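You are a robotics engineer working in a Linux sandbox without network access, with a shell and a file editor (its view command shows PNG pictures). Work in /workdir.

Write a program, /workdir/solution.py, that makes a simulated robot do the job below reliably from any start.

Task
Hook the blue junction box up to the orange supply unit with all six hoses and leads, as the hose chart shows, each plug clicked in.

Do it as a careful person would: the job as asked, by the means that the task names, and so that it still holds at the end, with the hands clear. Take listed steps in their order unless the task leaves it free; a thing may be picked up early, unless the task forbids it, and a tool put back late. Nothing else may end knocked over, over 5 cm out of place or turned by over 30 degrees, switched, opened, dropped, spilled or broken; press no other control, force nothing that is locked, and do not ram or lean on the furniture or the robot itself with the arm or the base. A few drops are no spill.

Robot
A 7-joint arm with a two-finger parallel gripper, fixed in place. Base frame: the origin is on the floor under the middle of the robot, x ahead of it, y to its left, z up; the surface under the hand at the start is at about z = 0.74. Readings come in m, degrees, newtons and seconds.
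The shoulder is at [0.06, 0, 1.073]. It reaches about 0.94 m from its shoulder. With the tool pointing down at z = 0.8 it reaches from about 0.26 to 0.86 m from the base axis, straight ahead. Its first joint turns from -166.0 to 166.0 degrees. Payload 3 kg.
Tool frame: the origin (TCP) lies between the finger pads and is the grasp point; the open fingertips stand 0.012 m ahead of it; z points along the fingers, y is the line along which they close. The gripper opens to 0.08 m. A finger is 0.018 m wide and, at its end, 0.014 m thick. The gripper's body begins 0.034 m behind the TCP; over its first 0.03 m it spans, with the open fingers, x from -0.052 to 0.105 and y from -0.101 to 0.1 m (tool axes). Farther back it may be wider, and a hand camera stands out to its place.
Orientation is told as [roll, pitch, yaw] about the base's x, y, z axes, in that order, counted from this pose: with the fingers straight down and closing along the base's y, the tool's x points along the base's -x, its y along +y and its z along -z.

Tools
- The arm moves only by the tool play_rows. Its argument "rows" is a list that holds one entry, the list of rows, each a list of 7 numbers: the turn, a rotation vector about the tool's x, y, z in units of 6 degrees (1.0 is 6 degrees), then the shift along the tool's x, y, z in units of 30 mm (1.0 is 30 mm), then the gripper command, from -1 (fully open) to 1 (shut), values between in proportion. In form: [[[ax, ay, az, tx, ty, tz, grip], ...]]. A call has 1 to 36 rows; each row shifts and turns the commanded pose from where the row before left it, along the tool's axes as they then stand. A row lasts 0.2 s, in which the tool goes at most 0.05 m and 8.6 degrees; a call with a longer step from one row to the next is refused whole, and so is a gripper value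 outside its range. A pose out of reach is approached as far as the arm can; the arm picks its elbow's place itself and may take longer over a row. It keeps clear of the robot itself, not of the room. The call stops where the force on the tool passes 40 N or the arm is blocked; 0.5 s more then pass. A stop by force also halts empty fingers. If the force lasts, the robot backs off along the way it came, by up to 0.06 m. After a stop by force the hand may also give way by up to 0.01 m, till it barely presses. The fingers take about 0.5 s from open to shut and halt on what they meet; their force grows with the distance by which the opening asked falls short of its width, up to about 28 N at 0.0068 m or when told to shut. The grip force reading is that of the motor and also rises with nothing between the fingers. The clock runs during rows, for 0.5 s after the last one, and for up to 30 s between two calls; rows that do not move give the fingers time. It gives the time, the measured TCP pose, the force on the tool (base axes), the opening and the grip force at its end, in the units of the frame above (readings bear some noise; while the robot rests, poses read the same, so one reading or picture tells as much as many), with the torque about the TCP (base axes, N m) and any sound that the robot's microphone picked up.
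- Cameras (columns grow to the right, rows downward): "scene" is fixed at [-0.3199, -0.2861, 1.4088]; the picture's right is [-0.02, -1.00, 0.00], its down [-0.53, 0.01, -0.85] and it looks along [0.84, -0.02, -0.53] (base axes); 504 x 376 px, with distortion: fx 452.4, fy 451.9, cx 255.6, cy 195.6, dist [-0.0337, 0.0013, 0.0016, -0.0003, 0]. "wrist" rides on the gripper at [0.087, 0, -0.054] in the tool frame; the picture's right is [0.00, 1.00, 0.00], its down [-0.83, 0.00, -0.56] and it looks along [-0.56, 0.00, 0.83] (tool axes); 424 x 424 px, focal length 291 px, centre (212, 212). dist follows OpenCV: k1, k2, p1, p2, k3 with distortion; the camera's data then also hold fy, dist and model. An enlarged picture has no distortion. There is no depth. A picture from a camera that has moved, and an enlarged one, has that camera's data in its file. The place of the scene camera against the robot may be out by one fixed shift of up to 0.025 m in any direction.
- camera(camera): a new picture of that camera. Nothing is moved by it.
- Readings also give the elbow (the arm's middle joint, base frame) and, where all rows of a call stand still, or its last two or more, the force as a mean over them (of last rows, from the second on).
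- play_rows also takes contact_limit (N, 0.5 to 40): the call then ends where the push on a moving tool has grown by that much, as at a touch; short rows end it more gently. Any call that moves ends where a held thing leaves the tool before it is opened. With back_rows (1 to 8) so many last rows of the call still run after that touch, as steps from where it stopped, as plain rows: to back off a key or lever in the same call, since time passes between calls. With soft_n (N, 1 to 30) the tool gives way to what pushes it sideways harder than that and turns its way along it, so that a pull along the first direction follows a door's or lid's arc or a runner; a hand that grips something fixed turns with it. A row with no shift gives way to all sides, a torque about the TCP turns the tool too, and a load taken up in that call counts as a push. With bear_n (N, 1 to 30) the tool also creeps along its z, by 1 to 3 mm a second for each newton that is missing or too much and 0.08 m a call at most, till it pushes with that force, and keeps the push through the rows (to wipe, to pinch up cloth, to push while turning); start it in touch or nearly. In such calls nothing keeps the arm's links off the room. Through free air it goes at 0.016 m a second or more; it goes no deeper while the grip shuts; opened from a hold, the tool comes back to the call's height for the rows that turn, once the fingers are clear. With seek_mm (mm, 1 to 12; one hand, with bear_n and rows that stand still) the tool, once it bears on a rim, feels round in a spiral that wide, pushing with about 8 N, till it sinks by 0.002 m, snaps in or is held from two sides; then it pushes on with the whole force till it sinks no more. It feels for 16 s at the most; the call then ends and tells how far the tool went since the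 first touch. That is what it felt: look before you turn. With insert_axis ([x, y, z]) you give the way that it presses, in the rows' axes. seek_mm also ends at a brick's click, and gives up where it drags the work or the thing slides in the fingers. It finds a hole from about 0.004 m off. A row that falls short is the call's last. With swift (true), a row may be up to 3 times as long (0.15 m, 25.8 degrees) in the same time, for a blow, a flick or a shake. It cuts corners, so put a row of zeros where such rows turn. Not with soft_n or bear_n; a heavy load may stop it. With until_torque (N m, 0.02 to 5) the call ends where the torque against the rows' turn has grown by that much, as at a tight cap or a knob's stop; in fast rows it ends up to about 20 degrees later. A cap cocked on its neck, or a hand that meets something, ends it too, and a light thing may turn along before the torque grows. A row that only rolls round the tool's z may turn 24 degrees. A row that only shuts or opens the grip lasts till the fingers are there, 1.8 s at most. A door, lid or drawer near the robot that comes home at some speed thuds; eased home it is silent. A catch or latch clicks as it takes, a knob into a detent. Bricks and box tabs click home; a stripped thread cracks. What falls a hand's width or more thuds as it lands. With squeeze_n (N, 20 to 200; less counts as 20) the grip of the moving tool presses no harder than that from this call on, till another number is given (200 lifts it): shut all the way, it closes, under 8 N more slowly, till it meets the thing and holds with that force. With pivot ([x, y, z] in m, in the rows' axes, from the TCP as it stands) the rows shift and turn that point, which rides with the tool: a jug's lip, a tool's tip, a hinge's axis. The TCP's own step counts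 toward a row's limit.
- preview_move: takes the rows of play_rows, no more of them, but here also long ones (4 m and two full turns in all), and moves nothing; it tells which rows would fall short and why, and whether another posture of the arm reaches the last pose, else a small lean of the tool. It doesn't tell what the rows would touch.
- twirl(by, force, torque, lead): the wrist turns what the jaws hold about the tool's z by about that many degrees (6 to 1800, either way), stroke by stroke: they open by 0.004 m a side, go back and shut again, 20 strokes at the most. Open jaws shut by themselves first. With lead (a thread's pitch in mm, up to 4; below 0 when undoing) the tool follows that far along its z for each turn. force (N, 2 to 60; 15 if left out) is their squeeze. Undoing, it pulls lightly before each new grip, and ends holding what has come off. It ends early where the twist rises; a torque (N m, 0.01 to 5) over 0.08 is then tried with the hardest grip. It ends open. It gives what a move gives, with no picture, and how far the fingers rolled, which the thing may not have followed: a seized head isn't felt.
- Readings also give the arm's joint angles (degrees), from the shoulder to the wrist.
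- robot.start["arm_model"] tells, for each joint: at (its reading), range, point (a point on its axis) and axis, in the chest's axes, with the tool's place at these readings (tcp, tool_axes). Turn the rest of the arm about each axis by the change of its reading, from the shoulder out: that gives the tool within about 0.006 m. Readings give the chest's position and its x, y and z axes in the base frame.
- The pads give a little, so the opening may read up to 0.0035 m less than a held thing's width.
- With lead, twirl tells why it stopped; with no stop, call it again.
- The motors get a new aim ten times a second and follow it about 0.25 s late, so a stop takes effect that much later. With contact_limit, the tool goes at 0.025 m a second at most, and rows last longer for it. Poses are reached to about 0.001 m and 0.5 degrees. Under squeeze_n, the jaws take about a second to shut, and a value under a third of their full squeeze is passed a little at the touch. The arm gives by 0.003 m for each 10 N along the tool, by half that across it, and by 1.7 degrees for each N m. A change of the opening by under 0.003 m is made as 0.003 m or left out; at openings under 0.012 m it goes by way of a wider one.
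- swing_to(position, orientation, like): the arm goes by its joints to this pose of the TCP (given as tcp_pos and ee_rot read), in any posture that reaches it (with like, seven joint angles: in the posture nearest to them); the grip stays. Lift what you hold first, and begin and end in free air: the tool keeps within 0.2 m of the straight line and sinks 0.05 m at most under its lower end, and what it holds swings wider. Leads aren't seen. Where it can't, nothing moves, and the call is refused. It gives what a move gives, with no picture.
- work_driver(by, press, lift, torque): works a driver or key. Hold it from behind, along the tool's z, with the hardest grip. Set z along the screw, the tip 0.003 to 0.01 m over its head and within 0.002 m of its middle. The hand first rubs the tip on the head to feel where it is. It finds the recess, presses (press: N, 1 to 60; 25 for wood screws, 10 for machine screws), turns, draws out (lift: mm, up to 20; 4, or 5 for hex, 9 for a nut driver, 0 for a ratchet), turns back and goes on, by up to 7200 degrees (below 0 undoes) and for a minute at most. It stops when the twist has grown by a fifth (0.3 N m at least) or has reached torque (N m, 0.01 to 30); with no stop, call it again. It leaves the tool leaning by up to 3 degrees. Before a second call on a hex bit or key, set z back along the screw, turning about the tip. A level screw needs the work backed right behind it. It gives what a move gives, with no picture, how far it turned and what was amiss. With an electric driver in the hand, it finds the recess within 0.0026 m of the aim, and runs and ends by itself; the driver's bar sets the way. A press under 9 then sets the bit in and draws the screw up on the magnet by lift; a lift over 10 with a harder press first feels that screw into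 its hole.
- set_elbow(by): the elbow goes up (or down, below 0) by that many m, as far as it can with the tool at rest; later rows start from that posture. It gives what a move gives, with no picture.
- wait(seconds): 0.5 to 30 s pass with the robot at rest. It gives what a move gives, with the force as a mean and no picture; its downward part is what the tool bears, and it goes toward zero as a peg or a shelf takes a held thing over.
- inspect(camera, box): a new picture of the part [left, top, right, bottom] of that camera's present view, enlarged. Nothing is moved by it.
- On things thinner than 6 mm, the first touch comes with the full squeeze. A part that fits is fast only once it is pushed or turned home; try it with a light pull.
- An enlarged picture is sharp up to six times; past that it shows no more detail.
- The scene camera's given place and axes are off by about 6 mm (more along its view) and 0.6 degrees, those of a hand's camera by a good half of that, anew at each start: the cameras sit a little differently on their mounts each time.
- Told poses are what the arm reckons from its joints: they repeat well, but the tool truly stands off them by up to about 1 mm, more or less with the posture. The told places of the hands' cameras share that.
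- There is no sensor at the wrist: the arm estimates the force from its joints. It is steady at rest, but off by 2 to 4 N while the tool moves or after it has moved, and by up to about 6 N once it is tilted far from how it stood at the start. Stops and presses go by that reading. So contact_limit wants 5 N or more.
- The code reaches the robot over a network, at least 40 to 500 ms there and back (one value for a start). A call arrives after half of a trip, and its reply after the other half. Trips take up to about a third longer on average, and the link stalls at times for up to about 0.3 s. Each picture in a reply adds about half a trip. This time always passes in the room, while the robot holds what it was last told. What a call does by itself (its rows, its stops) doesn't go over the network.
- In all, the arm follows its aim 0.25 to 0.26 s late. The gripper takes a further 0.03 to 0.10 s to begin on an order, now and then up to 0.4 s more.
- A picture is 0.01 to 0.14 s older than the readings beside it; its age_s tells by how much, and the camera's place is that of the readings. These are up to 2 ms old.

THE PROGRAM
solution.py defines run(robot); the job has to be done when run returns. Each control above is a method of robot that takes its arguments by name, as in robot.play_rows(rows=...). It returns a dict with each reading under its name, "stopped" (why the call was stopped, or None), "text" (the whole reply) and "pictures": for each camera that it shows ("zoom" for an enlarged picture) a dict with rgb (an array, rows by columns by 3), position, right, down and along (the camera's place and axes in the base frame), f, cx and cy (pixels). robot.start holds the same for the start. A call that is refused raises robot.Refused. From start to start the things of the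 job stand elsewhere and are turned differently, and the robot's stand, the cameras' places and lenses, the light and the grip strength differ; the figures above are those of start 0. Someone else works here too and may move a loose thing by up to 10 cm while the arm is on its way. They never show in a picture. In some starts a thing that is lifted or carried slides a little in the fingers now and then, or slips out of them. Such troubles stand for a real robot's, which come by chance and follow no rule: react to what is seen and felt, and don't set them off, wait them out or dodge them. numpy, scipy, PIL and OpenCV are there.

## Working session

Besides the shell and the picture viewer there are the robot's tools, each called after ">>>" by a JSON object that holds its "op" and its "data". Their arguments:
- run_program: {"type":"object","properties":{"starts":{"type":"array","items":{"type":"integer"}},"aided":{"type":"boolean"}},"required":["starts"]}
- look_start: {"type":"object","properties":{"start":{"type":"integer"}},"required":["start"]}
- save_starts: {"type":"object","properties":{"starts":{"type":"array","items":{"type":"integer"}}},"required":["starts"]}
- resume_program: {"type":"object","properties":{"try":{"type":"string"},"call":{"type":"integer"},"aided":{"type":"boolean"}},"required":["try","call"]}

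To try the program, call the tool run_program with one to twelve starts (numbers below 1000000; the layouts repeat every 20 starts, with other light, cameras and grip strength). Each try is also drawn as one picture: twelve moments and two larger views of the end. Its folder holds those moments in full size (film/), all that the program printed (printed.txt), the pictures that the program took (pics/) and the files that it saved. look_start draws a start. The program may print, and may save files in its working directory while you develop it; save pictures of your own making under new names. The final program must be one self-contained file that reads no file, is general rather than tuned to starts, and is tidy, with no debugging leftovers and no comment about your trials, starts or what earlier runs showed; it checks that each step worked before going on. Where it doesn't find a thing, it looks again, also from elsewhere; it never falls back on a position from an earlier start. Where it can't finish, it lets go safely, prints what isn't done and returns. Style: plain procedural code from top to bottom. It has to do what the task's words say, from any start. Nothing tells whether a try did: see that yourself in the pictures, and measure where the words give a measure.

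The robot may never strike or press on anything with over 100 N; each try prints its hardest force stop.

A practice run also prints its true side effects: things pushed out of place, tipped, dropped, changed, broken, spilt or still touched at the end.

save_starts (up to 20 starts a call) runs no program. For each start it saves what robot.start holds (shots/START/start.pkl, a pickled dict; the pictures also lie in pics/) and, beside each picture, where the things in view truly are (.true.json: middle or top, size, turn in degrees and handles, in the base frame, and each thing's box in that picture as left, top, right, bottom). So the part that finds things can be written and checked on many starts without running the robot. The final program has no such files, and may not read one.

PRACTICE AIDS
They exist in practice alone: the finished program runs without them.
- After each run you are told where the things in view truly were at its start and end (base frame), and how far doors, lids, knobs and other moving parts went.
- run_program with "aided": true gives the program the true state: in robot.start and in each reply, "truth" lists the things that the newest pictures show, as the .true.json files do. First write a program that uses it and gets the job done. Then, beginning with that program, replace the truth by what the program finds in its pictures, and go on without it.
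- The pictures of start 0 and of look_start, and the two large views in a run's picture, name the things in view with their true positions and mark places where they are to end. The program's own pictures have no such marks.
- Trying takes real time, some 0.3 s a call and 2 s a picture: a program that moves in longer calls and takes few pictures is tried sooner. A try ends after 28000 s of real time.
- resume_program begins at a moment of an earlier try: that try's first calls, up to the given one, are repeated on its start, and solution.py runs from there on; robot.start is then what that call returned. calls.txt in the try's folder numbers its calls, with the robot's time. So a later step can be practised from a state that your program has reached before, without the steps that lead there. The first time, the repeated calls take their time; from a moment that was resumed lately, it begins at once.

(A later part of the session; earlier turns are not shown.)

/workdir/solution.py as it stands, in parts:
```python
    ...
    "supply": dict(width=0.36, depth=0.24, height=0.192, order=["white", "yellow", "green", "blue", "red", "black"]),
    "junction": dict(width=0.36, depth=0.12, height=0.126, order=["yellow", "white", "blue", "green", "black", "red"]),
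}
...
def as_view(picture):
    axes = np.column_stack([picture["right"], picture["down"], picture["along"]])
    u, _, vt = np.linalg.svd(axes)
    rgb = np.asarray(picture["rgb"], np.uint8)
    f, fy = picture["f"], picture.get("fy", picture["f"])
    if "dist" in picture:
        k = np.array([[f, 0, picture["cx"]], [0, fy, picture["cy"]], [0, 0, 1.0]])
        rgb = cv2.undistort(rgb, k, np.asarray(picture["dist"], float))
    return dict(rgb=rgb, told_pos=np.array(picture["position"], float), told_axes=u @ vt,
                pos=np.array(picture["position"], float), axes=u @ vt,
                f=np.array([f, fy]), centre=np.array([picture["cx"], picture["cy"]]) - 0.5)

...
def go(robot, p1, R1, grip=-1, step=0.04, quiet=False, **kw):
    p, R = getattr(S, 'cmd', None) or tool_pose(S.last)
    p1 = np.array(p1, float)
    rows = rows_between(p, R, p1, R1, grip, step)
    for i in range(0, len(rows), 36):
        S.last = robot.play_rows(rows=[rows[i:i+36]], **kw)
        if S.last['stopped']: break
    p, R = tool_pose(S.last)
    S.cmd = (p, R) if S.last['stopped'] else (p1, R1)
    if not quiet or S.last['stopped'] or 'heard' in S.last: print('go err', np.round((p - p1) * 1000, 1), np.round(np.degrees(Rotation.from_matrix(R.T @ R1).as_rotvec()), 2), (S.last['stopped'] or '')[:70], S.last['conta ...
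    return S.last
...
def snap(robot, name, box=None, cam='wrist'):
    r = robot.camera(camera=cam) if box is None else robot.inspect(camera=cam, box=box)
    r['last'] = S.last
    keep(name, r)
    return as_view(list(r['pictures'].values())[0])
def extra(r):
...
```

```bash
cd /workdir
cat > p1_base.py <<'EOF'
"""Connects the junction box to the supply unit with all six hoses.

Perception and planning use the bench frame: x points into the port panels,
y to their left, z up, and the origin lies on the table between the two boxes.
A plug's pose is (x, y, z, yaw, pitch) of the front of its collar; its pin
points along the yaw.
"""
import itertools

import cv2
import numpy as np
from scipy.optimize import least_squares
from scipy.spatial.transform import Rotation

# ---------------------------------------------------------------- the parts

COLOURS = ["green", "red", "white", "black", "blue", "yellow"]
BOXES = {
    "supply": dict(paint="orange", width=0.36, depth=0.24, height=0.192,
                   ports=["white", "yellow", "green", "blue", "red", "black"]),
    "junction": dict(paint="blue", width=0.36, depth=0.12, height=0.126,
                     ports=["yellow", "white", "blue", "green", "black", "red"]),
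}
PORT_HEIGHT = 0.055
PORT_PITCH = 0.056
HOSE_LENGTH = 0.52
COLLAR = 0.010
# Sizes in m; `body` and `end` are measured back from the collar's front. The hand
# holds a plug `hold` behind the collar's front, leaning back by `tilt` degrees.
SLIM = dict(radius=0.009, pin=0.014, pin_radius=0.003, body=0.041, end=0.053,
            hose=0.004, disc=0.017, hold=0.036, tilt=23)
PLUGS = dict(white=SLIM, yellow=SLIM, blue=SLIM, red=SLIM,
             green=dict(radius=0.011, pin=0.010, pin_radius=0.005, body=0.046, end=0.058,
                        hose=0.004, disc=0.019, hold=0.040, tilt=20),
             black=dict(radius=0.013, pin=0.016, pin_radius=0.005, body=0.053, end=0.065,
                        hose=0.005, disc=0.0205, hold=0.046, tilt=15))

# ---------------------------------------------------------------- the robot

UP = np.array([0.0, 0.0, 1.0])
TOOL_DOWN = np.diag([-1.0, 1.0, -1.0])
TABLE_LEVEL = 0.74
SHOULDER = np.array([0.06, 0.0, 1.073])
CAMERA_PLACE = np.array([0.087, 0.0, -0.054])
CAMERA_AXES = np.array([[0.0, -0.8264, -0.563], [1.0, 0.0, 0.0], [0.0, -0.563, 0.8264]])
TRAVEL_HEIGHT = 0.22


# ---------------------------------------------------------------- geometry

def unit(v):
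    return v / np.linalg.norm(v, axis=-1, keepdims=True)


def wrap(degrees):
    return (degrees + 180) % 360 - 180


def heading(yaw, pitch=0.0):
    yaw, pitch = np.broadcast_arrays(np.radians(yaw), np.radians(pitch))
    return np.stack([np.cos(yaw) * np.cos(pitch), np.sin(yaw) * np.cos(pitch), np.sin(pitch)], -1)


def yaw_of(v):
    return np.degrees(np.arctan2(v[..., 1], v[..., 0]))


def turn(axes, degrees):
    return Rotation.from_euler(axes, degrees, degrees=True).as_matrix()


def hand_axes(yaw, tilt, roll=0.0):
    """Tool axes with the fingers leaning towards `yaw` by `tilt` and the camera trailing."""
    forward, left = heading(yaw, tilt), heading(np.add(yaw, 90))
    forward, left = np.broadcast_arrays(forward, left)
    axes = np.stack([-forward, left, np.cross(-forward, left)], -1)
    return Rotation.from_rotvec(np.radians(roll) * heading(yaw)).as_matrix() @ axes if roll else axes


def to_bench(state, points):
    return (points - state["origin"]) @ state["frame"]


def stretch(state, p, axes):
    """Least distance from the shoulder to the wrist for a tool pose; the arm spans 0.715 m."""
    arm = p - 0.207 * axes[..., 2] - to_bench(state, SHOULDER)
    along = np.sum(arm * axes[..., 2], -1)
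    return np.hypot(along, np.sqrt(np.sum(arm * arm, -1) - along ** 2) - 0.088)


def wrist_twist(state, p, yaw):
    """About what the last joint reads at a tool pose, measured from the middle of its range."""
    return wrap(yaw_of(p - to_bench(state, SHOULDER)) - yaw + 45)


def port_pose(state, name, colour):
    """The pose of a plug that is seated in a port."""
    x, y, yaw = state["boxes"][name]
    offset = (2.5 - BOXES[name]["ports"].index(colour)) * PORT_PITCH
    return np.append(np.array([x, y, PORT_HEIGHT]) + offset * heading(yaw + 90), [yaw, 0.0])


# ---------------------------------------------------------------- moving

def tool_pose(state):
    reply = state["reply"]
    return to_bench(state, np.array(reply["tcp_pos"])), state["frame"].T @ turn("xyz", reply["ee_rot"]) @ TOOL_DOWN


def poses_between(state, start, goal, step):
    """Evenly spaced poses; the hand turns whichever way its last joint allows."""
    (p0, r0), (p1, r1) = start, goal
    yaw0, yaw1 = yaw_of(r0[:, 1]) - 90, yaw_of(r1[:, 1]) - 90
    spin = wrap(yaw1 - yaw0)
    sweep = wrap(yaw_of(p1 - to_bench(state, SHOULDER)) - yaw_of(p0 - to_bench(state, SHOULDER)))
    if abs(spin) > 25 and abs(wrist_twist(state, p0, yaw0) + sweep - spin) > 180:
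        spin -= 360 * np.sign(spin)
    lean = Rotation.from_matrix((turn("z", spin) @ r0).T @ r1).as_rotvec()
    count = int(np.ceil(max(np.linalg.norm(p1 - p0) / step, (abs(spin) + np.degrees(np.linalg.norm(lean))) / 8, 1)))
    return [(p0 + (p1 - p0) * k, turn("z", spin * k) @ r0 @ Rotation.from_rotvec(lean * k).as_matrix())
            for k in np.arange(1, count + 1) / count]


def rows_through(poses, grip):
    return [[*(Rotation.from_matrix(r0.T @ r1).as_rotvec(degrees=True) / 6).tolist(),
             *(r0.T @ (p1 - p0) / 0.03).tolist(), float(grip)]
            for (p0, r0), (p1, r1) in zip(poses, poses[1:])]


def route(state, goals, step):
    poses = [state["aim"]]
    for goal in goals:
        poses += poses_between(state, poses[-1], goal, step)
    return poses


def play(state, rows, **options):
    state["reply"] = state["robot"].play_rows(rows=[rows], **options)
    state["heard"] += str(state["reply"].get("heard", ""))
    return state["reply"]["stopped"]


def move(state, *goals, step=0.045, rest=0, **options):
    """Goes through the goals in straight lines. False if the move was stopped or fell short."""
    poses = route(state, goals, step)
    poses += poses[-1:] * rest
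    for first in range(0, len(poses) - 1, 36):
        part = poses[first:first + 37]
        stopped = play(state, rows_through(part, state["grip"]), **options)
        p, axes = tool_pose(state)
        askew = Rotation.from_matrix(axes.T @ part[-1][1]).magnitude()
        if stopped or np.linalg.norm(p - part[-1][0]) > 0.012 or askew > np.radians(4):
            state["aim"] = p, axes
            return False
        state["aim"] = part[-1]
    return True


def set_grip(state, opening):
    """Sets the fingers' opening in m (0 grips) and returns the opening that they reach."""
    state["grip"] = float(np.clip(1 - opening / 0.04, -1, 1))
    play(state, [[0.0] * 6 + [state["grip"]]] * 2)
    return state["reply"]["finger_gap"]


# ---------------------------------------------------------------- pictures

def as_view(state, picture, mount):
    """A picture with its camera's pose in the bench frame, corrected for the camera's mount."""
    u, _, vt = np.linalg.svd(np.column_stack([picture["right"], picture["down"], picture["along"]]))
    axes = state["frame"].T @ u @ vt
    return dict(rgb=np.asarray(picture["rgb"], np.uint8),
                pos=to_bench(state, np.array(picture["position"])) + axes @ mount[:3],
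                axes=axes @ Rotation.from_rotvec(mount[3:]).as_matrix(),
                f=np.array([picture["f"], picture.get("fy", picture["f"])]),
                centre=np.array([picture["cx"], picture["cy"]]) - 0.5)


def project(view, points):
    local = (points - view["pos"]) @ view["axes"]
    return local[..., :2] / np.maximum(local[..., 2:], 1e-3) * view["f"] + view["centre"]


def rays(view, pixels):
    xy = (pixels - view["centre"]) / view["f"]
    return np.concatenate([xy, np.ones_like(xy[..., :1])], -1) @ view["axes"].T


def at_height(view, pixels, z):
    d = rays(view, pixels)
    return view["pos"] + d * (z - view["pos"][2]) / np.minimum(d[..., 2:], -1e-3)


def sample(image, pixels):
    """Interpolated image values; zero outside the image."""
    flat = np.asarray(pixels, np.float32).reshape(-1, pixels.shape[-2], 2)
    return cv2.remap(image, flat, None, cv2.INTER_LINEAR).reshape(pixels.shape[:-1] + image.shape[2:])


def look_pose(state, eye, target, yaw=0.0):
    """A tool pose that points the hand camera at the target, from `eye` or as near to it as the arm gets."""
    inward = to_bench(state, SHOULDER) - eye
    side = np.sign(np.cross(heading(yaw), inward)[2])
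    for back, swing in itertools.product(np.arange(0, 0.6, 0.02), (0, 15, 30, 45)):
        place = eye + back * unit(inward * [1, 1, 0])
        along = unit(target - place)
        right = heading(yaw + side * swing + 90)
        right = unit(right - along * (right @ along))
        axes = Rotation.from_matrix(np.column_stack([right, np.cross(along, right), along]) @ CAMERA_AXES.T).as_matrix()
        if stretch(state, place - axes @ CAMERA_PLACE, axes) < 0.69:
            break
    return place - axes @ CAMERA_PLACE, axes


def picture_from(state, pose):
    move(state, pose, rest=2)
    return state["robot"].camera(camera="wrist")["pictures"]["wrist"]


# ---------------------------------------------------------------- finding the boxes

def paint_masks(rgb):
    hsv = cv2.cvtColor(cv2.GaussianBlur(rgb, (0, 0), 0.7), cv2.COLOR_RGB2HSV_FULL).astype(float)
    hue, saturation, lit = hsv[..., 0] * 360 / 256, hsv[..., 1] / 255, hsv[..., 2] > 30
    ranges = dict(red=(-3, 12, 0.6), orange=(17.5, 8.5, 0.75), yellow=(47, 12, 0.65),
                  green=(130, 35, 0.4), blue=(225, 25, 0.4))
    return {name: lit & (abs(wrap(hue - middle)) < spread) & (saturation > least)
            for name, (middle, spread, least) in ranges.items()}


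def blobs(mask, least):
    count, labels, stats, _ = cv2.connectedComponentsWithStats(mask.astype(np.uint8), connectivity=4)
    return [np.argwhere(labels == i)[:, ::-1] for i in range(1, count) if stats[i, cv2.CC_STAT_AREA] >= least]


def rough_bench(view):
    """Origin and yaw of the bench frame from the two painted lids, or None."""
    masks, lids = paint_masks(view["rgb"]), []
    for box in BOXES.values():
        solid = cv2.morphologyEx(masks[box["paint"]].astype(np.uint8), cv2.MORPH_OPEN, np.ones((7, 7), np.uint8))
        found = [at_height(view, blob, box["height"]) for blob in blobs(solid, 300)]
        found = [points for points in found if np.linalg.norm(points.mean(0)) < 1.3
                 and all(0.2 < np.linalg.norm(points.mean(0) - lid) < 0.55 for lid in lids)]
        if not found:
            return None
        points = max(found, key=len)
        lids.append(np.average(points, 0, np.linalg.norm(points - view["pos"], axis=1) ** 3))
    yaw = yaw_of(lids[0] - lids[1]) - 82
    return ((lids[0] + lids[1]) / 2 - 0.085 * heading(yaw)) * [1, 1, 0], yaw


def match_ports(view, name):
    """A box's (x, y, yaw) from the order of its coloured discs in one picture, or None."""
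    masks, order, spots = paint_masks(view["rgb"]), BOXES[name]["ports"], []
    for colour in ("yellow", "green", "blue", "red"):
        for blob in blobs(masks[colour], 25):
            place = at_height(view, blob.mean(0), PORT_HEIGHT)
            scale = (place - view["pos"]) @ view["axes"][:, 2] / view["f"][0]
            narrow, wide = np.sqrt(abs(np.linalg.eigvalsh(np.cov(blob.T)))) * scale
            if narrow > 0.003 and 0.006 < wide < 0.014:
                spots.append((2.5 - order.index(colour), place))
    best, box = (3, -np.inf), None
    for (k1, p1), (k2, p2) in itertools.permutations(spots, 2):
        if k1 > k2 and abs(np.linalg.norm(p1 - p2) / ((k1 - k2) * PORT_PITCH) - 1) < 0.12:
            left = unit(p1 - p2)
            middle = (p1 + p2 - (k1 + k2) * PORT_PITCH * left) / 2
            misses = np.array([np.linalg.norm(middle + k * PORT_PITCH * left - p) for k, p in spots])
            merit = (np.sum(misses < 0.01), -np.sum(misses[misses < 0.01]))
            if merit > best and (middle - view["pos"]) @ np.cross(left, UP) > 0:
                best, box = merit, np.append(middle[:2], yaw_of(left) - 90)
    return box


def disc_centre(view, port, radius):
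    """The pixel of a port's middle, from a circle fitted to the rim of its disc; None unless it shows whole."""
    place, left = port[:3], heading(port[3] + 90)
    angles = np.linspace(0, 2 * np.pi, 60, endpoint=False)
    basis = np.column_stack([np.cos(angles), np.sin(angles), np.ones(60)])
    spokes = basis[:, :2] @ np.array([left, UP])
    for span in (0.007, 0.003, 0.003):
        radii, pace = np.linspace(radius - span, radius + span, 41, retstep=True)
        pixels = project(view, place + spokes[:, None] * radii[:, None])
        if pixels.min() < 1 or pixels.max() > len(view["rgb"]) - 2:
            return None
        strip = cv2.GaussianBlur(sample(view["rgb"].astype(np.float32), pixels), (0, 0), 1.5, sigmaY=0.01)
        edge = cv2.GaussianBlur(np.linalg.norm(np.gradient(strip, axis=1), axis=2), (0, 0), 0.0006 / pace, sigmaY=0.01)
        peak = np.clip(edge.argmax(1), 1, 39)
        a, b, c = (edge[np.arange(60), peak + i] for i in (-1, 0, 1))
        found = radii[peak] + np.clip((a - c) / (2 * (a - 2 * b + c) - 1e-9), -1, 1) * pace
        weight = np.ones(60)
        for _ in range(8):
            circle = np.linalg.lstsq(basis * weight[:, None], found * weight, rcond=None)[0]
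            miss = abs(found - basis @ circle)
            weight = 1 / (1 + (miss / max(0.0003, 1.5 * np.median(miss))) ** 2)
        place = place + circle[0] * left + circle[1] * UP
    return project(view, place) if np.mean(miss < 0.0007) > 0.8 and abs(circle[2] / radius - 1) < 0.12 else None


def shift_frame(state, origin, yaw):
    """Moves the bench frame to a place and yaw that are given in the present one."""
    p, axes = state["aim"]
    state["aim"] = (p - origin) @ turn("z", yaw), turn("z", -yaw) @ axes
    state["origin"] = state["origin"] + state["frame"] @ origin
    state["frame"] = state["frame"] @ turn("z", yaw)
    state["boxes"] = {name: np.append(((np.append(box[:2], 0) - origin) @ turn("z", yaw))[:2], box[2] - yaw)
                      for name, box in state["boxes"].items()}


def fit_ports(state, pictures):
    """Fits the boxes, the table's level and the camera's mount to the ports in all pictures."""
    def apply(x):
        return dict(state, boxes=dict(zip(BOXES, x[7:].reshape(2, 3))), origin=state["origin"] + x[6] * UP)

    def misses(x):
        trial = apply(x)
        views = [as_view(trial, picture, x[:6]) for picture in pictures]
        errors = [project(views[k], port_pose(trial, name, colour)[:3]) - pixel for k, name, colour, pixel in seen]
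        return np.concatenate(errors + [0.3 * x[:7] / [0.004, 0.004, 0.005, 0.006, 0.006, 0.006, 0.004]])

    for _ in range(2):
        seen = [(k, name, colour, disc_centre(as_view(state, picture, state["mount"]),
                                              port_pose(state, name, colour), PLUGS[colour]["disc"]))
                for k, picture in enumerate(pictures) for name in BOXES for colour in COLOURS]
        seen = [sight for sight in seen if sight[3] is not None]
        if min(sum(sight[1] == name for sight in seen) for name in BOXES) < 4:
            return False
        guess = np.concatenate([state["mount"], [0], *state["boxes"].values()])
        x = least_squares(misses, guess, loss="cauchy", f_scale=0.6, x_scale="jac").x
        state["mount"], state["boxes"] = x[:6], apply(x)["boxes"]
        middle = np.mean(list(state["boxes"].values()), 0)
        shift_frame(state, np.append(middle[:2], x[6]), middle[2])
    return np.median(abs(misses(np.concatenate([state["mount"], [0], *state["boxes"].values()])))) < 0.6


def find_boxes(state):
    """Finds both boxes, sets the bench frame and calibrates the hand camera on the ports."""
    no_mount = np.zeros(6)
    rough = rough_bench(as_view(state, state["robot"].start["pictures"]["scene"], no_mount))
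    sweep = [(0.7 * heading(yaw), yaw) for yaw in (0, 40, -40, 80, -80)]
    pictures, found = [], {}
    for origin, yaw in ([rough] if rough else []) + sweep:
        for side in (0.17, -0.17):
            target = origin + side * heading(yaw + 90)
            eye = target - 0.33 * heading(yaw) + 0.36 * UP
            pictures.append(picture_from(state, look_pose(state, eye, target - 0.08 * heading(yaw), yaw)))
            for name in BOXES:
                box = match_ports(as_view(state, pictures[-1], no_mount), name)
                if box is not None:
                    found.setdefault(name, box)
        if len(found) == len(BOXES):
            break
    else:
        return False
    state["boxes"] = {name: found[name] for name in BOXES}
    middle = np.mean(list(found.values()), 0)
    shift_frame(state, np.append(middle[:2], 0), middle[2])
    for height in (0.15, 0.19):
        for y, yaw, tilt in ((-0.30, 40, 8), (-0.19, 0, 20), (-0.07, -40, 8), (0.07, 40, 8), (0.19, 0, 20), (0.28, -35, 8)):
            pictures.append(picture_from(state, (np.array([-0.17, y, height]), hand_axes(yaw, tilt))))
        if fit_ports(state, pictures):
            return True
    return False


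def new_state(robot):
    state = dict(robot=robot, reply=robot.start, origin=TABLE_LEVEL * UP, frame=np.eye(3), mount=np.zeros(6),
                 boxes={}, grip=-1.0, heard="")
    state["aim"] = tool_pose(state)
    return state


def survey_pictures(state, columns=(0.27, 0.0, -0.27)):
    """Pictures of the table from two rows of places above it."""
    stations = [([-0.15, y, 0.34], [-0.12, y, 0]) for y in columns]
    stations += [([-0.37, y, 0.32], [-0.19, y, 0]) for y in columns[::-1]]
    poses = [look_pose(state, np.array(eye), np.array(target)) for eye, target in stations]
    p, axes = state["aim"]
    if np.linalg.norm(poses[-1][0] - p) < np.linalg.norm(poses[0][0] - p):
        poses.reverse()
    if state["grip"] > -1:
        state["grip"] = -1.0
    return [picture_from(state, pose) for pose in poses]
EOF
cat p1_base.py > solution.py; cat >> solution.py <<'EOF'

import pickle
def run(robot):
    np.set_printoptions(precision=4, suppress=True)
    state = new_state(robot)
    ok = find_boxes(state)
    print(ok, state['origin'], yaw_of(state['frame'][:,0]), state['mount']*1000, state['boxes'], state['reply']['time_s'])
    move(state, (state['aim'][0]+0.08*UP, state['aim'][1]))
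    pics = survey_pictures(state)
    pickle.dump(dict(state={k:v for k,v in state.items() if k!='robot'}, pics=pics), open('survey.pkl','wb'))
EOF
```

```text
(no output)
```

>>> {"op": "run_program", "data": {"starts": [20,2,3,5,27,9,11,12,15,18]}}

```text
start 20: the program ran to its end; ended at 48 s after 29 calls; force stops 0; side effects: none; picture: runs/010_start20/film.png
truly, at the start (base frame, m): white air hose middle [0.481, -0.281, 0.744]; white plug middle [0.655, -0.047, 0.748], turned -37.0 degrees; white plug middle [0.308, -0.515, 0.748], turned -37.0 degrees; yellow gas hose middle [0.477, -0.045, 0.744]; yellow plug middle [0.689, 0.155, 0.748], turned -46.0 degrees; yellow plug middle [0.267, -0.246, 0.748], turned -46.0 degrees; green control lead middle [0.596, -0.318, 0.746]; green plug middle [0.795, -0.107, 0.756], turned -32.0 degrees; green plug middle [0.386, -0.52, 0.75], turned -45.0 degrees; blue water hose middle [0.473, -0.119, 0.744]; blue plug middle [0.679, 0.087, 0.748], turned -45.0 degrees; blue plug middle [0.267, -0.326, 0.748], turned -45.0 degrees; red water hose middle [0.651, -0.217, 0.744]; red plug middle [0.883, -0.04, 0.748], turned -56.0 degrees; red plug middle [0.42, -0.396, 0.748], turned -52.0 degrees; black welding lead middle [0.506, -0.152, 0.745]
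truly, at the end (base frame, m): white air hose middle [0.481, -0.281, 0.744]; white plug middle [0.655, -0.047, 0.748], turned -37.0 degrees; white plug middle [0.308, -0.515, 0.748], turned -37.0 degrees; yellow gas hose middle [0.477, -0.045, 0.744]; yellow plug middle [0.689, 0.155, 0.748], turned -46.0 degrees; yellow plug middle [0.267, -0.246, 0.748], turned -46.0 degrees; green control lead middle [0.596, -0.318, 0.746]; green plug middle [0.795, -0.107, 0.756], turned -32.0 degrees; green plug middle [0.386, -0.52, 0.75], turned -45.0 degrees; blue water hose middle [0.473, -0.119, 0.744]; blue plug middle [0.679, 0.087, 0.748], turned -45.0 degrees; blue plug middle [0.267, -0.326, 0.748], turned -45.0 degrees; red water hose middle [0.651, -0.217, 0.744]; red plug middle [0.883, -0.04, 0.748], turned -56.0 degrees; red plug middle [0.42, -0.396, 0.748], turned -52.0 degrees; black welding lead middle [0.506, -0.152, 0.745]
True [ 0.6474 -0.2928  0.7398] -44.992005421650035 [-1.3569  0.0869  4.3776  0.699   5.5305  5.9677] {'supply': array([-0.    ,  0.195 ,  0.0043]), 'junction': array([ 0.    , -0.195 , -0.0043])} 26.3

start 2: the program ran to its end; ended at 47 s after 29 calls; force stops 0; side effects: none; picture: runs/010_start2/film.png
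truly, at the start (base frame, m): white air hose middle [0.554, 0.263, 0.744]; white plug middle [0.578, 0.553, 0.748], turned -5.0 degrees; white plug middle [0.53, -0.027, 0.748], turned -5.0 degrees; yellow gas hose middle [0.362, 0.249, 0.744]; yellow plug middle [0.356, 0.54, 0.748], turned 1.0 degrees; yellow plug middle [0.368, -0.042, 0.748], turned 1.0 degrees; green control lead middle [0.613, 0.15, 0.744]; green plug middle [0.604, 0.442, 0.75], turned 1.0 degrees; green plug middle [0.629, -0.142, 0.75], turned 6.0 degrees; blue water hose middle [0.413, 0.218, 0.744]; blue plug middle [0.414, 0.51, 0.748], turned 0.0 degrees; blue plug middle [0.414, -0.073, 0.748], turned 0.0 degrees; red water hose middle [0.641, 0.297, 0.744]; red plug middle [0.629, 0.588, 0.748], turned 0.0 degrees; red plug middle [0.656, 0.006, 0.748], turned 2.0 degrees; black welding lead middle [0.465, 0.25, 0.745]
truly, at the end (base frame, m): white air hose middle [0.554, 0.263, 0.744]; white plug middle [0.578, 0.553, 0.748], turned -5.0 degrees; white plug middle [0.53, -0.027, 0.748], turned -5.0 degrees; yellow gas hose middle [0.362, 0.249, 0.744]; yellow plug middle [0.356, 0.54, 0.748], turned 1.0 degrees; yellow plug middle [0.368, -0.042, 0.748], turned 1.0 degrees; green control lead middle [0.613, 0.15, 0.744]; green plug middle [0.604, 0.442, 0.75], turned 1.0 degrees; green plug middle [0.629, -0.142, 0.75], turned 6.0 degrees; blue water hose middle [0.413, 0.218, 0.744]; blue plug middle [0.414, 0.51, 0.748], turned 0.0 degrees; blue plug middle [0.414, -0.073, 0.748], turned 0.0 degrees; red water hose middle [0.641, 0.297, 0.744]; red plug middle [0.629, 0.588, 0.748], turned 0.0 degrees; red plug middle [0.656, 0.006, 0.748], turned 2.0 degrees; black welding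 lead middle [0.465, 0.25, 0.745]
True [0.6644 0.2495 0.7394] 0.05630983884054327 [-0.9431 -1.9112  3.9209 -3.0874 -6.3787  3.5468] {'supply': array([-0.    ,  0.195 ,  0.0231]), 'junction': array([ 0.    , -0.195 , -0.0231])} 25.9

start 3: the program ran to its end; ended at 36 s after 29 calls; force stops 0; side effects: none; picture: runs/010_start3/film.png
truly, at the start (base frame, m): white air hose middle [0.641, 0.134, 0.747]; white plug middle [0.674, 0.412, 0.748], turned 4.0 degrees; white plug middle [0.489, -0.098, 0.75], turned -57.0 degrees; yellow gas hose middle [0.433, 0.151, 0.744]; yellow plug middle [0.456, 0.441, 0.748], turned -4.0 degrees; yellow plug middle [0.411, -0.139, 0.748], turned -4.0 degrees; green control lead middle [0.665, 0.016, 0.744]; green plug middle [0.645, 0.307, 0.75], turned 3.0 degrees; green plug middle [0.678, -0.275, 0.75], turned -2.0 degrees; blue water hose middle [0.466, 0.066, 0.744]; blue plug middle [0.466, 0.358, 0.748], turned 0.0 degrees; blue plug middle [0.469, -0.225, 0.748], turned 3.0 degrees; red water hose middle [0.57, -0.013, 0.744]; red plug middle [0.609, 0.276, 0.748], turned -8.0 degrees; red plug middle [0.53, -0.301, 0.748], turned -8.0 degrees; black welding lead middle [0.515, 0.1, 0.745]
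truly, at the end (base frame, m): white air hose middle [0.641, 0.134, 0.747]; white plug middle [0.674, 0.412, 0.748], turned 4.0 degrees; white plug middle [0.489, -0.098, 0.75], turned -57.0 degrees; yellow gas hose middle [0.433, 0.151, 0.744]; yellow plug middle [0.456, 0.441, 0.748], turned -4.0 degrees; yellow plug middle [0.411, -0.139, 0.748], turned -4.0 degrees; green control lead middle [0.665, 0.016, 0.744]; green plug middle [0.645, 0.307, 0.75], turned 3.0 degrees; green plug middle [0.678, -0.275, 0.75], turned -2.0 degrees; blue water hose middle [0.466, 0.066, 0.744]; blue plug middle [0.466, 0.358, 0.748], turned 0.0 degrees; blue plug middle [0.469, -0.225, 0.748], turned 3.0 degrees; red water hose middle [0.57, -0.013, 0.744]; red plug middle [0.609, 0.276, 0.748], turned -8.0 degrees; red plug middle [0.53, -0.301, 0.748], turned -8.0 degrees; black welding lead middle [0.515, 0.1, 0.745]
True [0.7152 0.1012 0.7396] 0.058715147376648326 [-2.6879 -1.7936 -3.4333  0.9599 -0.0104  0.0278] {'supply': array([0.0001, 0.195 , 0.0061]), 'junction': array([-0.0001, -0.195 , -0.0061])} 19.2

start 5: the program ran to its end; ended at 41 s after 29 calls; force stops 0; side effects: none; picture: runs/010_start5/film.png
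truly, at the start (base frame, m): white air hose middle [0.569, 0.039, 0.744]; white plug middle [0.607, 0.325, 0.748], turned 0.0 degrees; white plug middle [0.528, -0.247, 0.748], turned 1.0 degrees; yellow gas hose middle [0.471, 0.167, 0.744]; yellow plug middle [0.466, 0.458, 0.748], turned 1.0 degrees; yellow plug middle [0.476, -0.124, 0.748], turned 1.0 degrees; green control lead middle [0.72, 0.19, 0.744]; green plug middle [0.704, 0.482, 0.75], turned 3.0 degrees; green plug middle [0.735, -0.101, 0.75], turned 3.0 degrees; blue water hose middle [0.557, 0.027, 0.745]; blue plug middle [0.518, 0.315, 0.748], turned 8.0 degrees; blue plug middle [0.6, -0.261, 0.748], turned 9.0 degrees; red water hose middle [0.657, 0.129, 0.744]; red plug middle [0.659, 0.42, 0.748], turned -1.0 degrees; red plug middle [0.653, -0.163, 0.748], turned -1.0 degrees; black welding lead middle [0.552, 0.15, 0.748]
truly, at the end (base frame, m): white air hose middle [0.569, 0.039, 0.744]; white plug middle [0.607, 0.325, 0.748], turned 0.0 degrees; white plug middle [0.528, -0.247, 0.748], turned 1.0 degrees; yellow gas hose middle [0.471, 0.167, 0.744]; yellow plug middle [0.466, 0.458, 0.748], turned 1.0 degrees; green control lead middle [0.72, 0.19, 0.744]; green plug middle [0.704, 0.482, 0.75], turned 3.0 degrees; blue water hose middle [0.557, 0.027, 0.745]; blue plug middle [0.518, 0.315, 0.748], turned 8.0 degrees; blue plug middle [0.6, -0.261, 0.748], turned 9.0 degrees; red water hose middle [0.657, 0.129, 0.744]; red plug middle [0.659, 0.42, 0.748], turned -1.0 degrees; red plug middle [0.653, -0.163, 0.748], turned -1.0 degrees; black welding lead middle [0.552, 0.15, 0.748]; black plug middle [0.566, 0.447, 0.752], turned 0.0 degrees; black plug middle [0.549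, -0.147, 0.753], turned -1.0 degrees
True [0.7647 0.1511 0.7404] -0.0017934078943828943 [-2.8294 -1.8915  3.5781 -7.3242  4.3424 11.5476] {'supply': array([-0.0001,  0.1949,  0.0181]), 'junction': array([ 0.0001, -0.1949, -0.0181])} 23.2

start 27: the program ran to its end; ended at 46 s after 29 calls; force stops 0; side effects: none; picture: runs/010_start27/film.png
truly, at the start (base frame, m): white air hose middle [0.574, 0.296, 0.744]; white plug middle [0.583, 0.587, 0.748], turned -2.0 degrees; white plug middle [0.565, 0.005, 0.748], turned -2.0 degrees; yellow gas hose middle [0.423, 0.231, 0.744]; yellow plug middle [0.429, 0.522, 0.748], turned -1.0 degrees; yellow plug middle [0.417, -0.06, 0.748], turned -1.0 degrees; green control lead middle [0.646, 0.157, 0.746]; green plug middle [0.62, 0.449, 0.75], turned 3.0 degrees; green plug middle [0.668, -0.133, 0.75], turned 3.0 degrees; blue water hose middle [0.469, 0.25, 0.744]; blue plug middle [0.469, 0.542, 0.748], turned 0.0 degrees; blue plug middle [0.469, -0.042, 0.748], turned 0.0 degrees; red water hose middle [0.645, 0.313, 0.744]; red plug middle [0.681, 0.603, 0.748], turned -5.0 degrees; red plug middle [0.612, 0.024, 0.748], turned -3.0 degrees; black welding lead middle [0.515, 0.25, 0.745]
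truly, at the end (base frame, m): white air hose middle [0.574, 0.296, 0.744]; white plug middle [0.583, 0.587, 0.748], turned -2.0 degrees; white plug middle [0.565, 0.005, 0.748], turned -2.0 degrees; yellow gas hose middle [0.423, 0.231, 0.744]; yellow plug middle [0.429, 0.522, 0.748], turned -1.0 degrees; yellow plug middle [0.417, -0.06, 0.748], turned -1.0 degrees; green control lead middle [0.646, 0.157, 0.746]; green plug middle [0.62, 0.449, 0.75], turned 3.0 degrees; green plug middle [0.668, -0.133, 0.75], turned 3.0 degrees; blue water hose middle [0.469, 0.25, 0.744]; blue plug middle [0.469, 0.542, 0.748], turned 0.0 degrees; blue plug middle [0.469, -0.042, 0.748], turned 0.0 degrees; red water hose middle [0.645, 0.313, 0.744]; red plug middle [0.681, 0.603, 0.748], turned -5.0 degrees; red plug middle [0.612, 0.024, 0.748], turned -3.0 degrees; black welding lead middle [0.515, 0.25, 0.745]
True [0.7149 0.2518 0.7387] 0.07557081199670783 [ 2.6112 -0.5492 -5.1943  2.4033 -4.1221 -5.5835] {'supply': array([ 0.0001,  0.195 , -0.0294]), 'junction': array([-0.0001, -0.195 ,  0.0294])} 24.7

start 9: the program ran to its end; ended at 40 s after 29 calls; force stops 0; side effects: none; picture: runs/010_start9/film.png
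truly, at the start (base frame, m): white air hose middle [0.563, 0.175, 0.744]; white plug middle [0.564, 0.466, 0.748], turned 0.0 degrees; white plug middle [0.563, -0.116, 0.748], turned 0.0 degrees; yellow gas hose middle [0.414, 0.245, 0.744]; yellow plug middle [0.4, 0.536, 0.748], turned 3.0 degrees; yellow plug middle [0.429, -0.045, 0.748], turned 3.0 degrees; green control lead middle [0.672, 0.081, 0.745]; green plug middle [0.698, 0.372, 0.751], turned -7.0 degrees; green plug middle [0.645, -0.209, 0.75], turned -2.0 degrees; blue water hose middle [0.473, 0.15, 0.744]; blue plug middle [0.471, 0.442, 0.748], turned 1.0 degrees; blue plug middle [0.476, -0.141, 0.748], turned 0.0 degrees; red water hose middle [0.643, 0.181, 0.745]; red plug middle [0.63, 0.471, 0.748], turned 4.0 degrees; red plug middle [0.686, -0.105, 0.748], turned 14.0 degrees; black welding lead middle [0.516, 0.276, 0.745]
truly, at the end (base frame, m): white air hose middle [0.563, 0.175, 0.744]; white plug middle [0.564, 0.466, 0.748], turned 0.0 degrees; white plug middle [0.563, -0.116, 0.748], turned 0.0 degrees; yellow gas hose middle [0.414, 0.245, 0.744]; yellow plug middle [0.4, 0.536, 0.748], turned 3.0 degrees; yellow plug middle [0.429, -0.045, 0.748], turned 3.0 degrees; green control lead middle [0.672, 0.081, 0.745]; green plug middle [0.698, 0.372, 0.751], turned -7.0 degrees; blue water hose middle [0.473, 0.15, 0.744]; blue plug middle [0.471, 0.442, 0.748], turned 1.0 degrees; blue plug middle [0.476, -0.141, 0.748], turned 0.0 degrees; red water hose middle [0.643, 0.181, 0.745]; red plug middle [0.63, 0.471, 0.748], turned 4.0 degrees; black welding lead middle [0.516, 0.276, 0.745]; black plug middle [0.519, 0.573, 0.752], turned 0.0 degrees; black plug middle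 [0.515, -0.022, 0.752], turned 0.0 degrees
True [0.7149 0.1994 0.7394] -0.01992920989561588 [ 2.0244  0.0493 -5.0167 -0.5094  3.2286 -2.0055] {'supply': array([0.    , 0.1951, 0.022 ]), 'junction': array([-0.    , -0.1951, -0.022 ])} 22.2

start 11: the program ran to its end; ended at 48 s after 29 calls; force stops 0; side effects: none; picture: runs/010_start11/film.png
truly, at the start (base frame, m): white air hose middle [0.612, 0.128, 0.744]; white plug middle [0.615, 0.419, 0.748], turned -1.0 degrees; white plug middle [0.608, -0.163, 0.748], turned -1.0 degrees; yellow gas hose middle [0.463, 0.153, 0.744]; yellow plug middle [0.462, 0.444, 0.748], turned 0.0 degrees; yellow plug middle [0.464, -0.138, 0.748], turned 0.0 degrees; green control lead middle [0.725, 0.048, 0.744]; green plug middle [0.712, 0.34, 0.75], turned 3.0 degrees; green plug middle [0.74, -0.244, 0.75], turned 7.0 degrees; blue water hose middle [0.559, 0.244, 0.744]; blue plug middle [0.618, 0.529, 0.748], turned -12.0 degrees; blue plug middle [0.501, -0.041, 0.748], turned -11.0 degrees; red water hose middle [0.692, 0.157, 0.744]; red plug middle [0.703, 0.449, 0.748], turned -2.0 degrees; red plug middle [0.679, -0.134, 0.748], turned -2.0 degrees; black welding lead middle [0.561, 0.094, 0.747]
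truly, at the end (base frame, m): white air hose middle [0.612, 0.128, 0.744]; white plug middle [0.615, 0.419, 0.748], turned -1.0 degrees; white plug middle [0.608, -0.163, 0.748], turned -1.0 degrees; yellow gas hose middle [0.463, 0.153, 0.744]; yellow plug middle [0.462, 0.444, 0.748], turned 0.0 degrees; yellow plug middle [0.464, -0.138, 0.748], turned 0.0 degrees; green control lead middle [0.725, 0.048, 0.744]; green plug middle [0.712, 0.34, 0.75], turned 3.0 degrees; green plug middle [0.74, -0.244, 0.75], turned 7.0 degrees; blue water hose middle [0.559, 0.244, 0.744]; blue plug middle [0.618, 0.529, 0.748], turned -12.0 degrees; blue plug middle [0.501, -0.041, 0.748], turned -11.0 degrees; red water hose middle [0.692, 0.157, 0.744]; red plug middle [0.703, 0.449, 0.748], turned -2.0 degrees; red plug middle [0.679, -0.134, 0.748], turned -2.0 degrees; black welding lead middle [0.561, 0.094, 0.747]
True [0.7649 0.1497 0.7395] 0.023239939953257086 [-0.7272  1.078   1.3931  0.4519 -1.1308 -5.4465] {'supply': array([ 0.0001,  0.1948, -0.0073]), 'junction': array([-0.0001, -0.1948,  0.0073])} 26.1

start 12: the program ran to its end; ended at 50 s after 29 calls; force stops 0; side effects: none; picture: runs/010_start12/film.png
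truly, at the start (base frame, m): white air hose middle [0.571, 0.213, 0.744]; white plug middle [0.567, 0.504, 0.748], turned 1.0 degrees; white plug middle [0.576, -0.078, 0.748], turned 1.0 degrees; yellow gas hose middle [0.434, 0.246, 0.744]; yellow plug middle [0.434, 0.537, 0.748], turned 0.0 degrees; yellow plug middle [0.434, -0.045, 0.748], turned 0.0 degrees; green control lead middle [0.67, 0.093, 0.744]; green plug middle [0.682, 0.385, 0.75], turned -2.0 degrees; green plug middle [0.657, -0.199, 0.75], turned -2.0 degrees; blue water hose middle [0.469, 0.15, 0.744]; blue plug middle [0.469, 0.442, 0.748], turned 0.0 degrees; blue plug middle [0.469, -0.142, 0.748], turned 0.0 degrees; red water hose middle [0.534, 0.03, 0.744]; red plug middle [0.531, 0.321, 0.748], turned 0.0 degrees; red plug middle [0.523, -0.261, 0.748], turned -3.0 degrees; black welding lead middle [0.515, 0.15, 0.745]
truly, at the end (base frame, m): white air hose middle [0.571, 0.213, 0.744]; white plug middle [0.567, 0.504, 0.748], turned 1.0 degrees; white plug middle [0.576, -0.078, 0.748], turned 1.0 degrees; yellow gas hose middle [0.434, 0.246, 0.744]; yellow plug middle [0.434, 0.537, 0.748], turned 0.0 degrees; yellow plug middle [0.434, -0.045, 0.748], turned 0.0 degrees; green control lead middle [0.67, 0.093, 0.744]; green plug middle [0.682, 0.385, 0.75], turned -2.0 degrees; green plug middle [0.657, -0.199, 0.75], turned -2.0 degrees; blue water hose middle [0.469, 0.15, 0.744]; blue plug middle [0.469, 0.442, 0.748], turned 0.0 degrees; blue plug middle [0.469, -0.142, 0.748], turned 0.0 degrees; red water hose middle [0.534, 0.03, 0.744]; red plug middle [0.531, 0.321, 0.748], turned 0.0 degrees; red plug middle [0.523, -0.261, 0.748], turned -3.0 degrees; black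 welding lead middle [0.515, 0.15, 0.745]
True [0.7158 0.1496 0.7397] -0.00484014340501972 [-0.9415  0.9122  4.7974 -3.6822  5.6843  8.375 ] {'supply': array([0.    , 0.1951, 0.0412]), 'junction': array([-0.    , -0.1951, -0.0412])} 26.6

start 15: the program ran to its end; ended at 41 s after 29 calls; force stops 0; side effects: none; picture: runs/010_start15/film.png
truly, at the start (base frame, m): white air hose middle [0.512, 0.099, 0.744]; white plug middle [0.524, 0.39, 0.748], turned -2.0 degrees; white plug middle [0.501, -0.192, 0.748], turned -2.0 degrees; yellow gas hose middle [0.37, 0.142, 0.744]; yellow plug middle [0.369, 0.433, 0.748], turned -1.0 degrees; yellow plug middle [0.373, -0.149, 0.748], turned 0.0 degrees; green control lead middle [0.614, 0.082, 0.744]; green plug middle [0.618, 0.374, 0.75], turned -3.0 degrees; green plug middle [0.607, -0.209, 0.75], turned -4.0 degrees; blue water hose middle [0.407, 0.185, 0.746]; blue plug middle [0.437, 0.465, 0.748], turned -19.0 degrees; blue plug middle [0.507, -0.073, 0.761], turned 43.0 degrees; red water hose middle [0.581, 0.011, 0.745]; red plug middle [0.645, 0.295, 0.749], turned -7.0 degrees; red plug middle [0.527, -0.275, 0.748], turned -7.0 degrees; black welding lead middle [0.5, -0.045, 0.747]
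truly, at the end (base frame, m): white air hose middle [0.512, 0.099, 0.744]; white plug middle [0.524, 0.39, 0.748], turned -2.0 degrees; white plug middle [0.501, -0.192, 0.748], turned -2.0 degrees; yellow gas hose middle [0.37, 0.142, 0.744]; yellow plug middle [0.369, 0.433, 0.748], turned -1.0 degrees; yellow plug middle [0.373, -0.149, 0.748], turned 0.0 degrees; green control lead middle [0.614, 0.082, 0.744]; green plug middle [0.618, 0.374, 0.75], turned -3.0 degrees; green plug middle [0.607, -0.209, 0.75], turned -4.0 degrees; blue water hose middle [0.407, 0.185, 0.746]; blue plug middle [0.437, 0.465, 0.748], turned -19.0 degrees; blue plug middle [0.507, -0.073, 0.761], turned 43.0 degrees; red water hose middle [0.581, 0.011, 0.745]; red plug middle [0.645, 0.295, 0.749], turned -7.0 degrees; red plug middle [0.527, -0.275, 0.748], turned -7.0 degrees; black welding lead middle [0.5, -0.045, 0.747]
True [0.6657 0.0999 0.7389] 0.05724349375179411 [ 3.3939  3.7121 -5.9424  4.3318 -4.8389 -3.5625] {'supply': array([ 0.    ,  0.195 , -0.0281]), 'junction': array([-0.    , -0.195 ,  0.0281])} 22.0

start 18: the program ran to its end; ended at 47 s after 29 calls; force stops 0; side effects: none; picture: runs/010_start18/film.png
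truly, at the start (base frame, m): white air hose middle [0.349, 0.533, 0.748]; white plug middle [0.192, 0.777, 0.748], turned 31.0 degrees; white plug middle [0.501, 0.288, 0.749], turned 17.0 degrees; yellow gas hose middle [0.243, 0.333, 0.744]; yellow plug middle [0.031, 0.532, 0.748], turned 47.0 degrees; yellow plug middle [0.455, 0.133, 0.748], turned 47.0 degrees; green control lead middle [0.481, 0.48, 0.744]; green plug middle [0.288, 0.699, 0.75], turned 36.0 degrees; green plug middle [0.69, 0.278, 0.75], turned 47.0 degrees; blue water hose middle [0.296, 0.367, 0.744]; blue plug middle [0.09, 0.573, 0.748], turned 45.0 degrees; blue plug middle [0.502, 0.161, 0.748], turned 45.0 degrees; red water hose middle [0.449, 0.404, 0.748]; red plug middle [0.232, 0.598, 0.748], turned 48.0 degrees; red plug middle [0.662, 0.207, 0.748], turned -133.0 degrees; black welding lead middle [0.329, 0.4, 0.745]
truly, at the end (base frame, m): white air hose middle [0.349, 0.533, 0.748]; white plug middle [0.192, 0.777, 0.748], turned 31.0 degrees; white plug middle [0.501, 0.288, 0.749], turned 17.0 degrees; yellow gas hose middle [0.243, 0.333, 0.744]; yellow plug middle [0.031, 0.532, 0.748], turned 47.0 degrees; yellow plug middle [0.455, 0.133, 0.748], turned 47.0 degrees; green control lead middle [0.481, 0.48, 0.744]; green plug middle [0.288, 0.699, 0.75], turned 36.0 degrees; green plug middle [0.69, 0.278, 0.75], turned 47.0 degrees; blue water hose middle [0.296, 0.367, 0.744]; blue plug middle [0.09, 0.573, 0.748], turned 45.0 degrees; blue plug middle [0.502, 0.161, 0.748], turned 45.0 degrees; red water hose middle [0.449, 0.404, 0.748]; red plug middle [0.232, 0.598, 0.748], turned 48.0 degrees; red plug middle [0.662, 0.207, 0.748], turned -133.0 degrees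; black welding lead middle [0.329, 0.4, 0.745]
True [0.4699 0.5412 0.739 ] 45.04945411917826 [ 1.2764  1.5932  0.1665  1.6195  3.4243 -0.9635] {'supply': array([-0.0001,  0.195 , -0.0059]), 'junction': array([ 0.0001, -0.195 ,  0.0059])} 25.2
```

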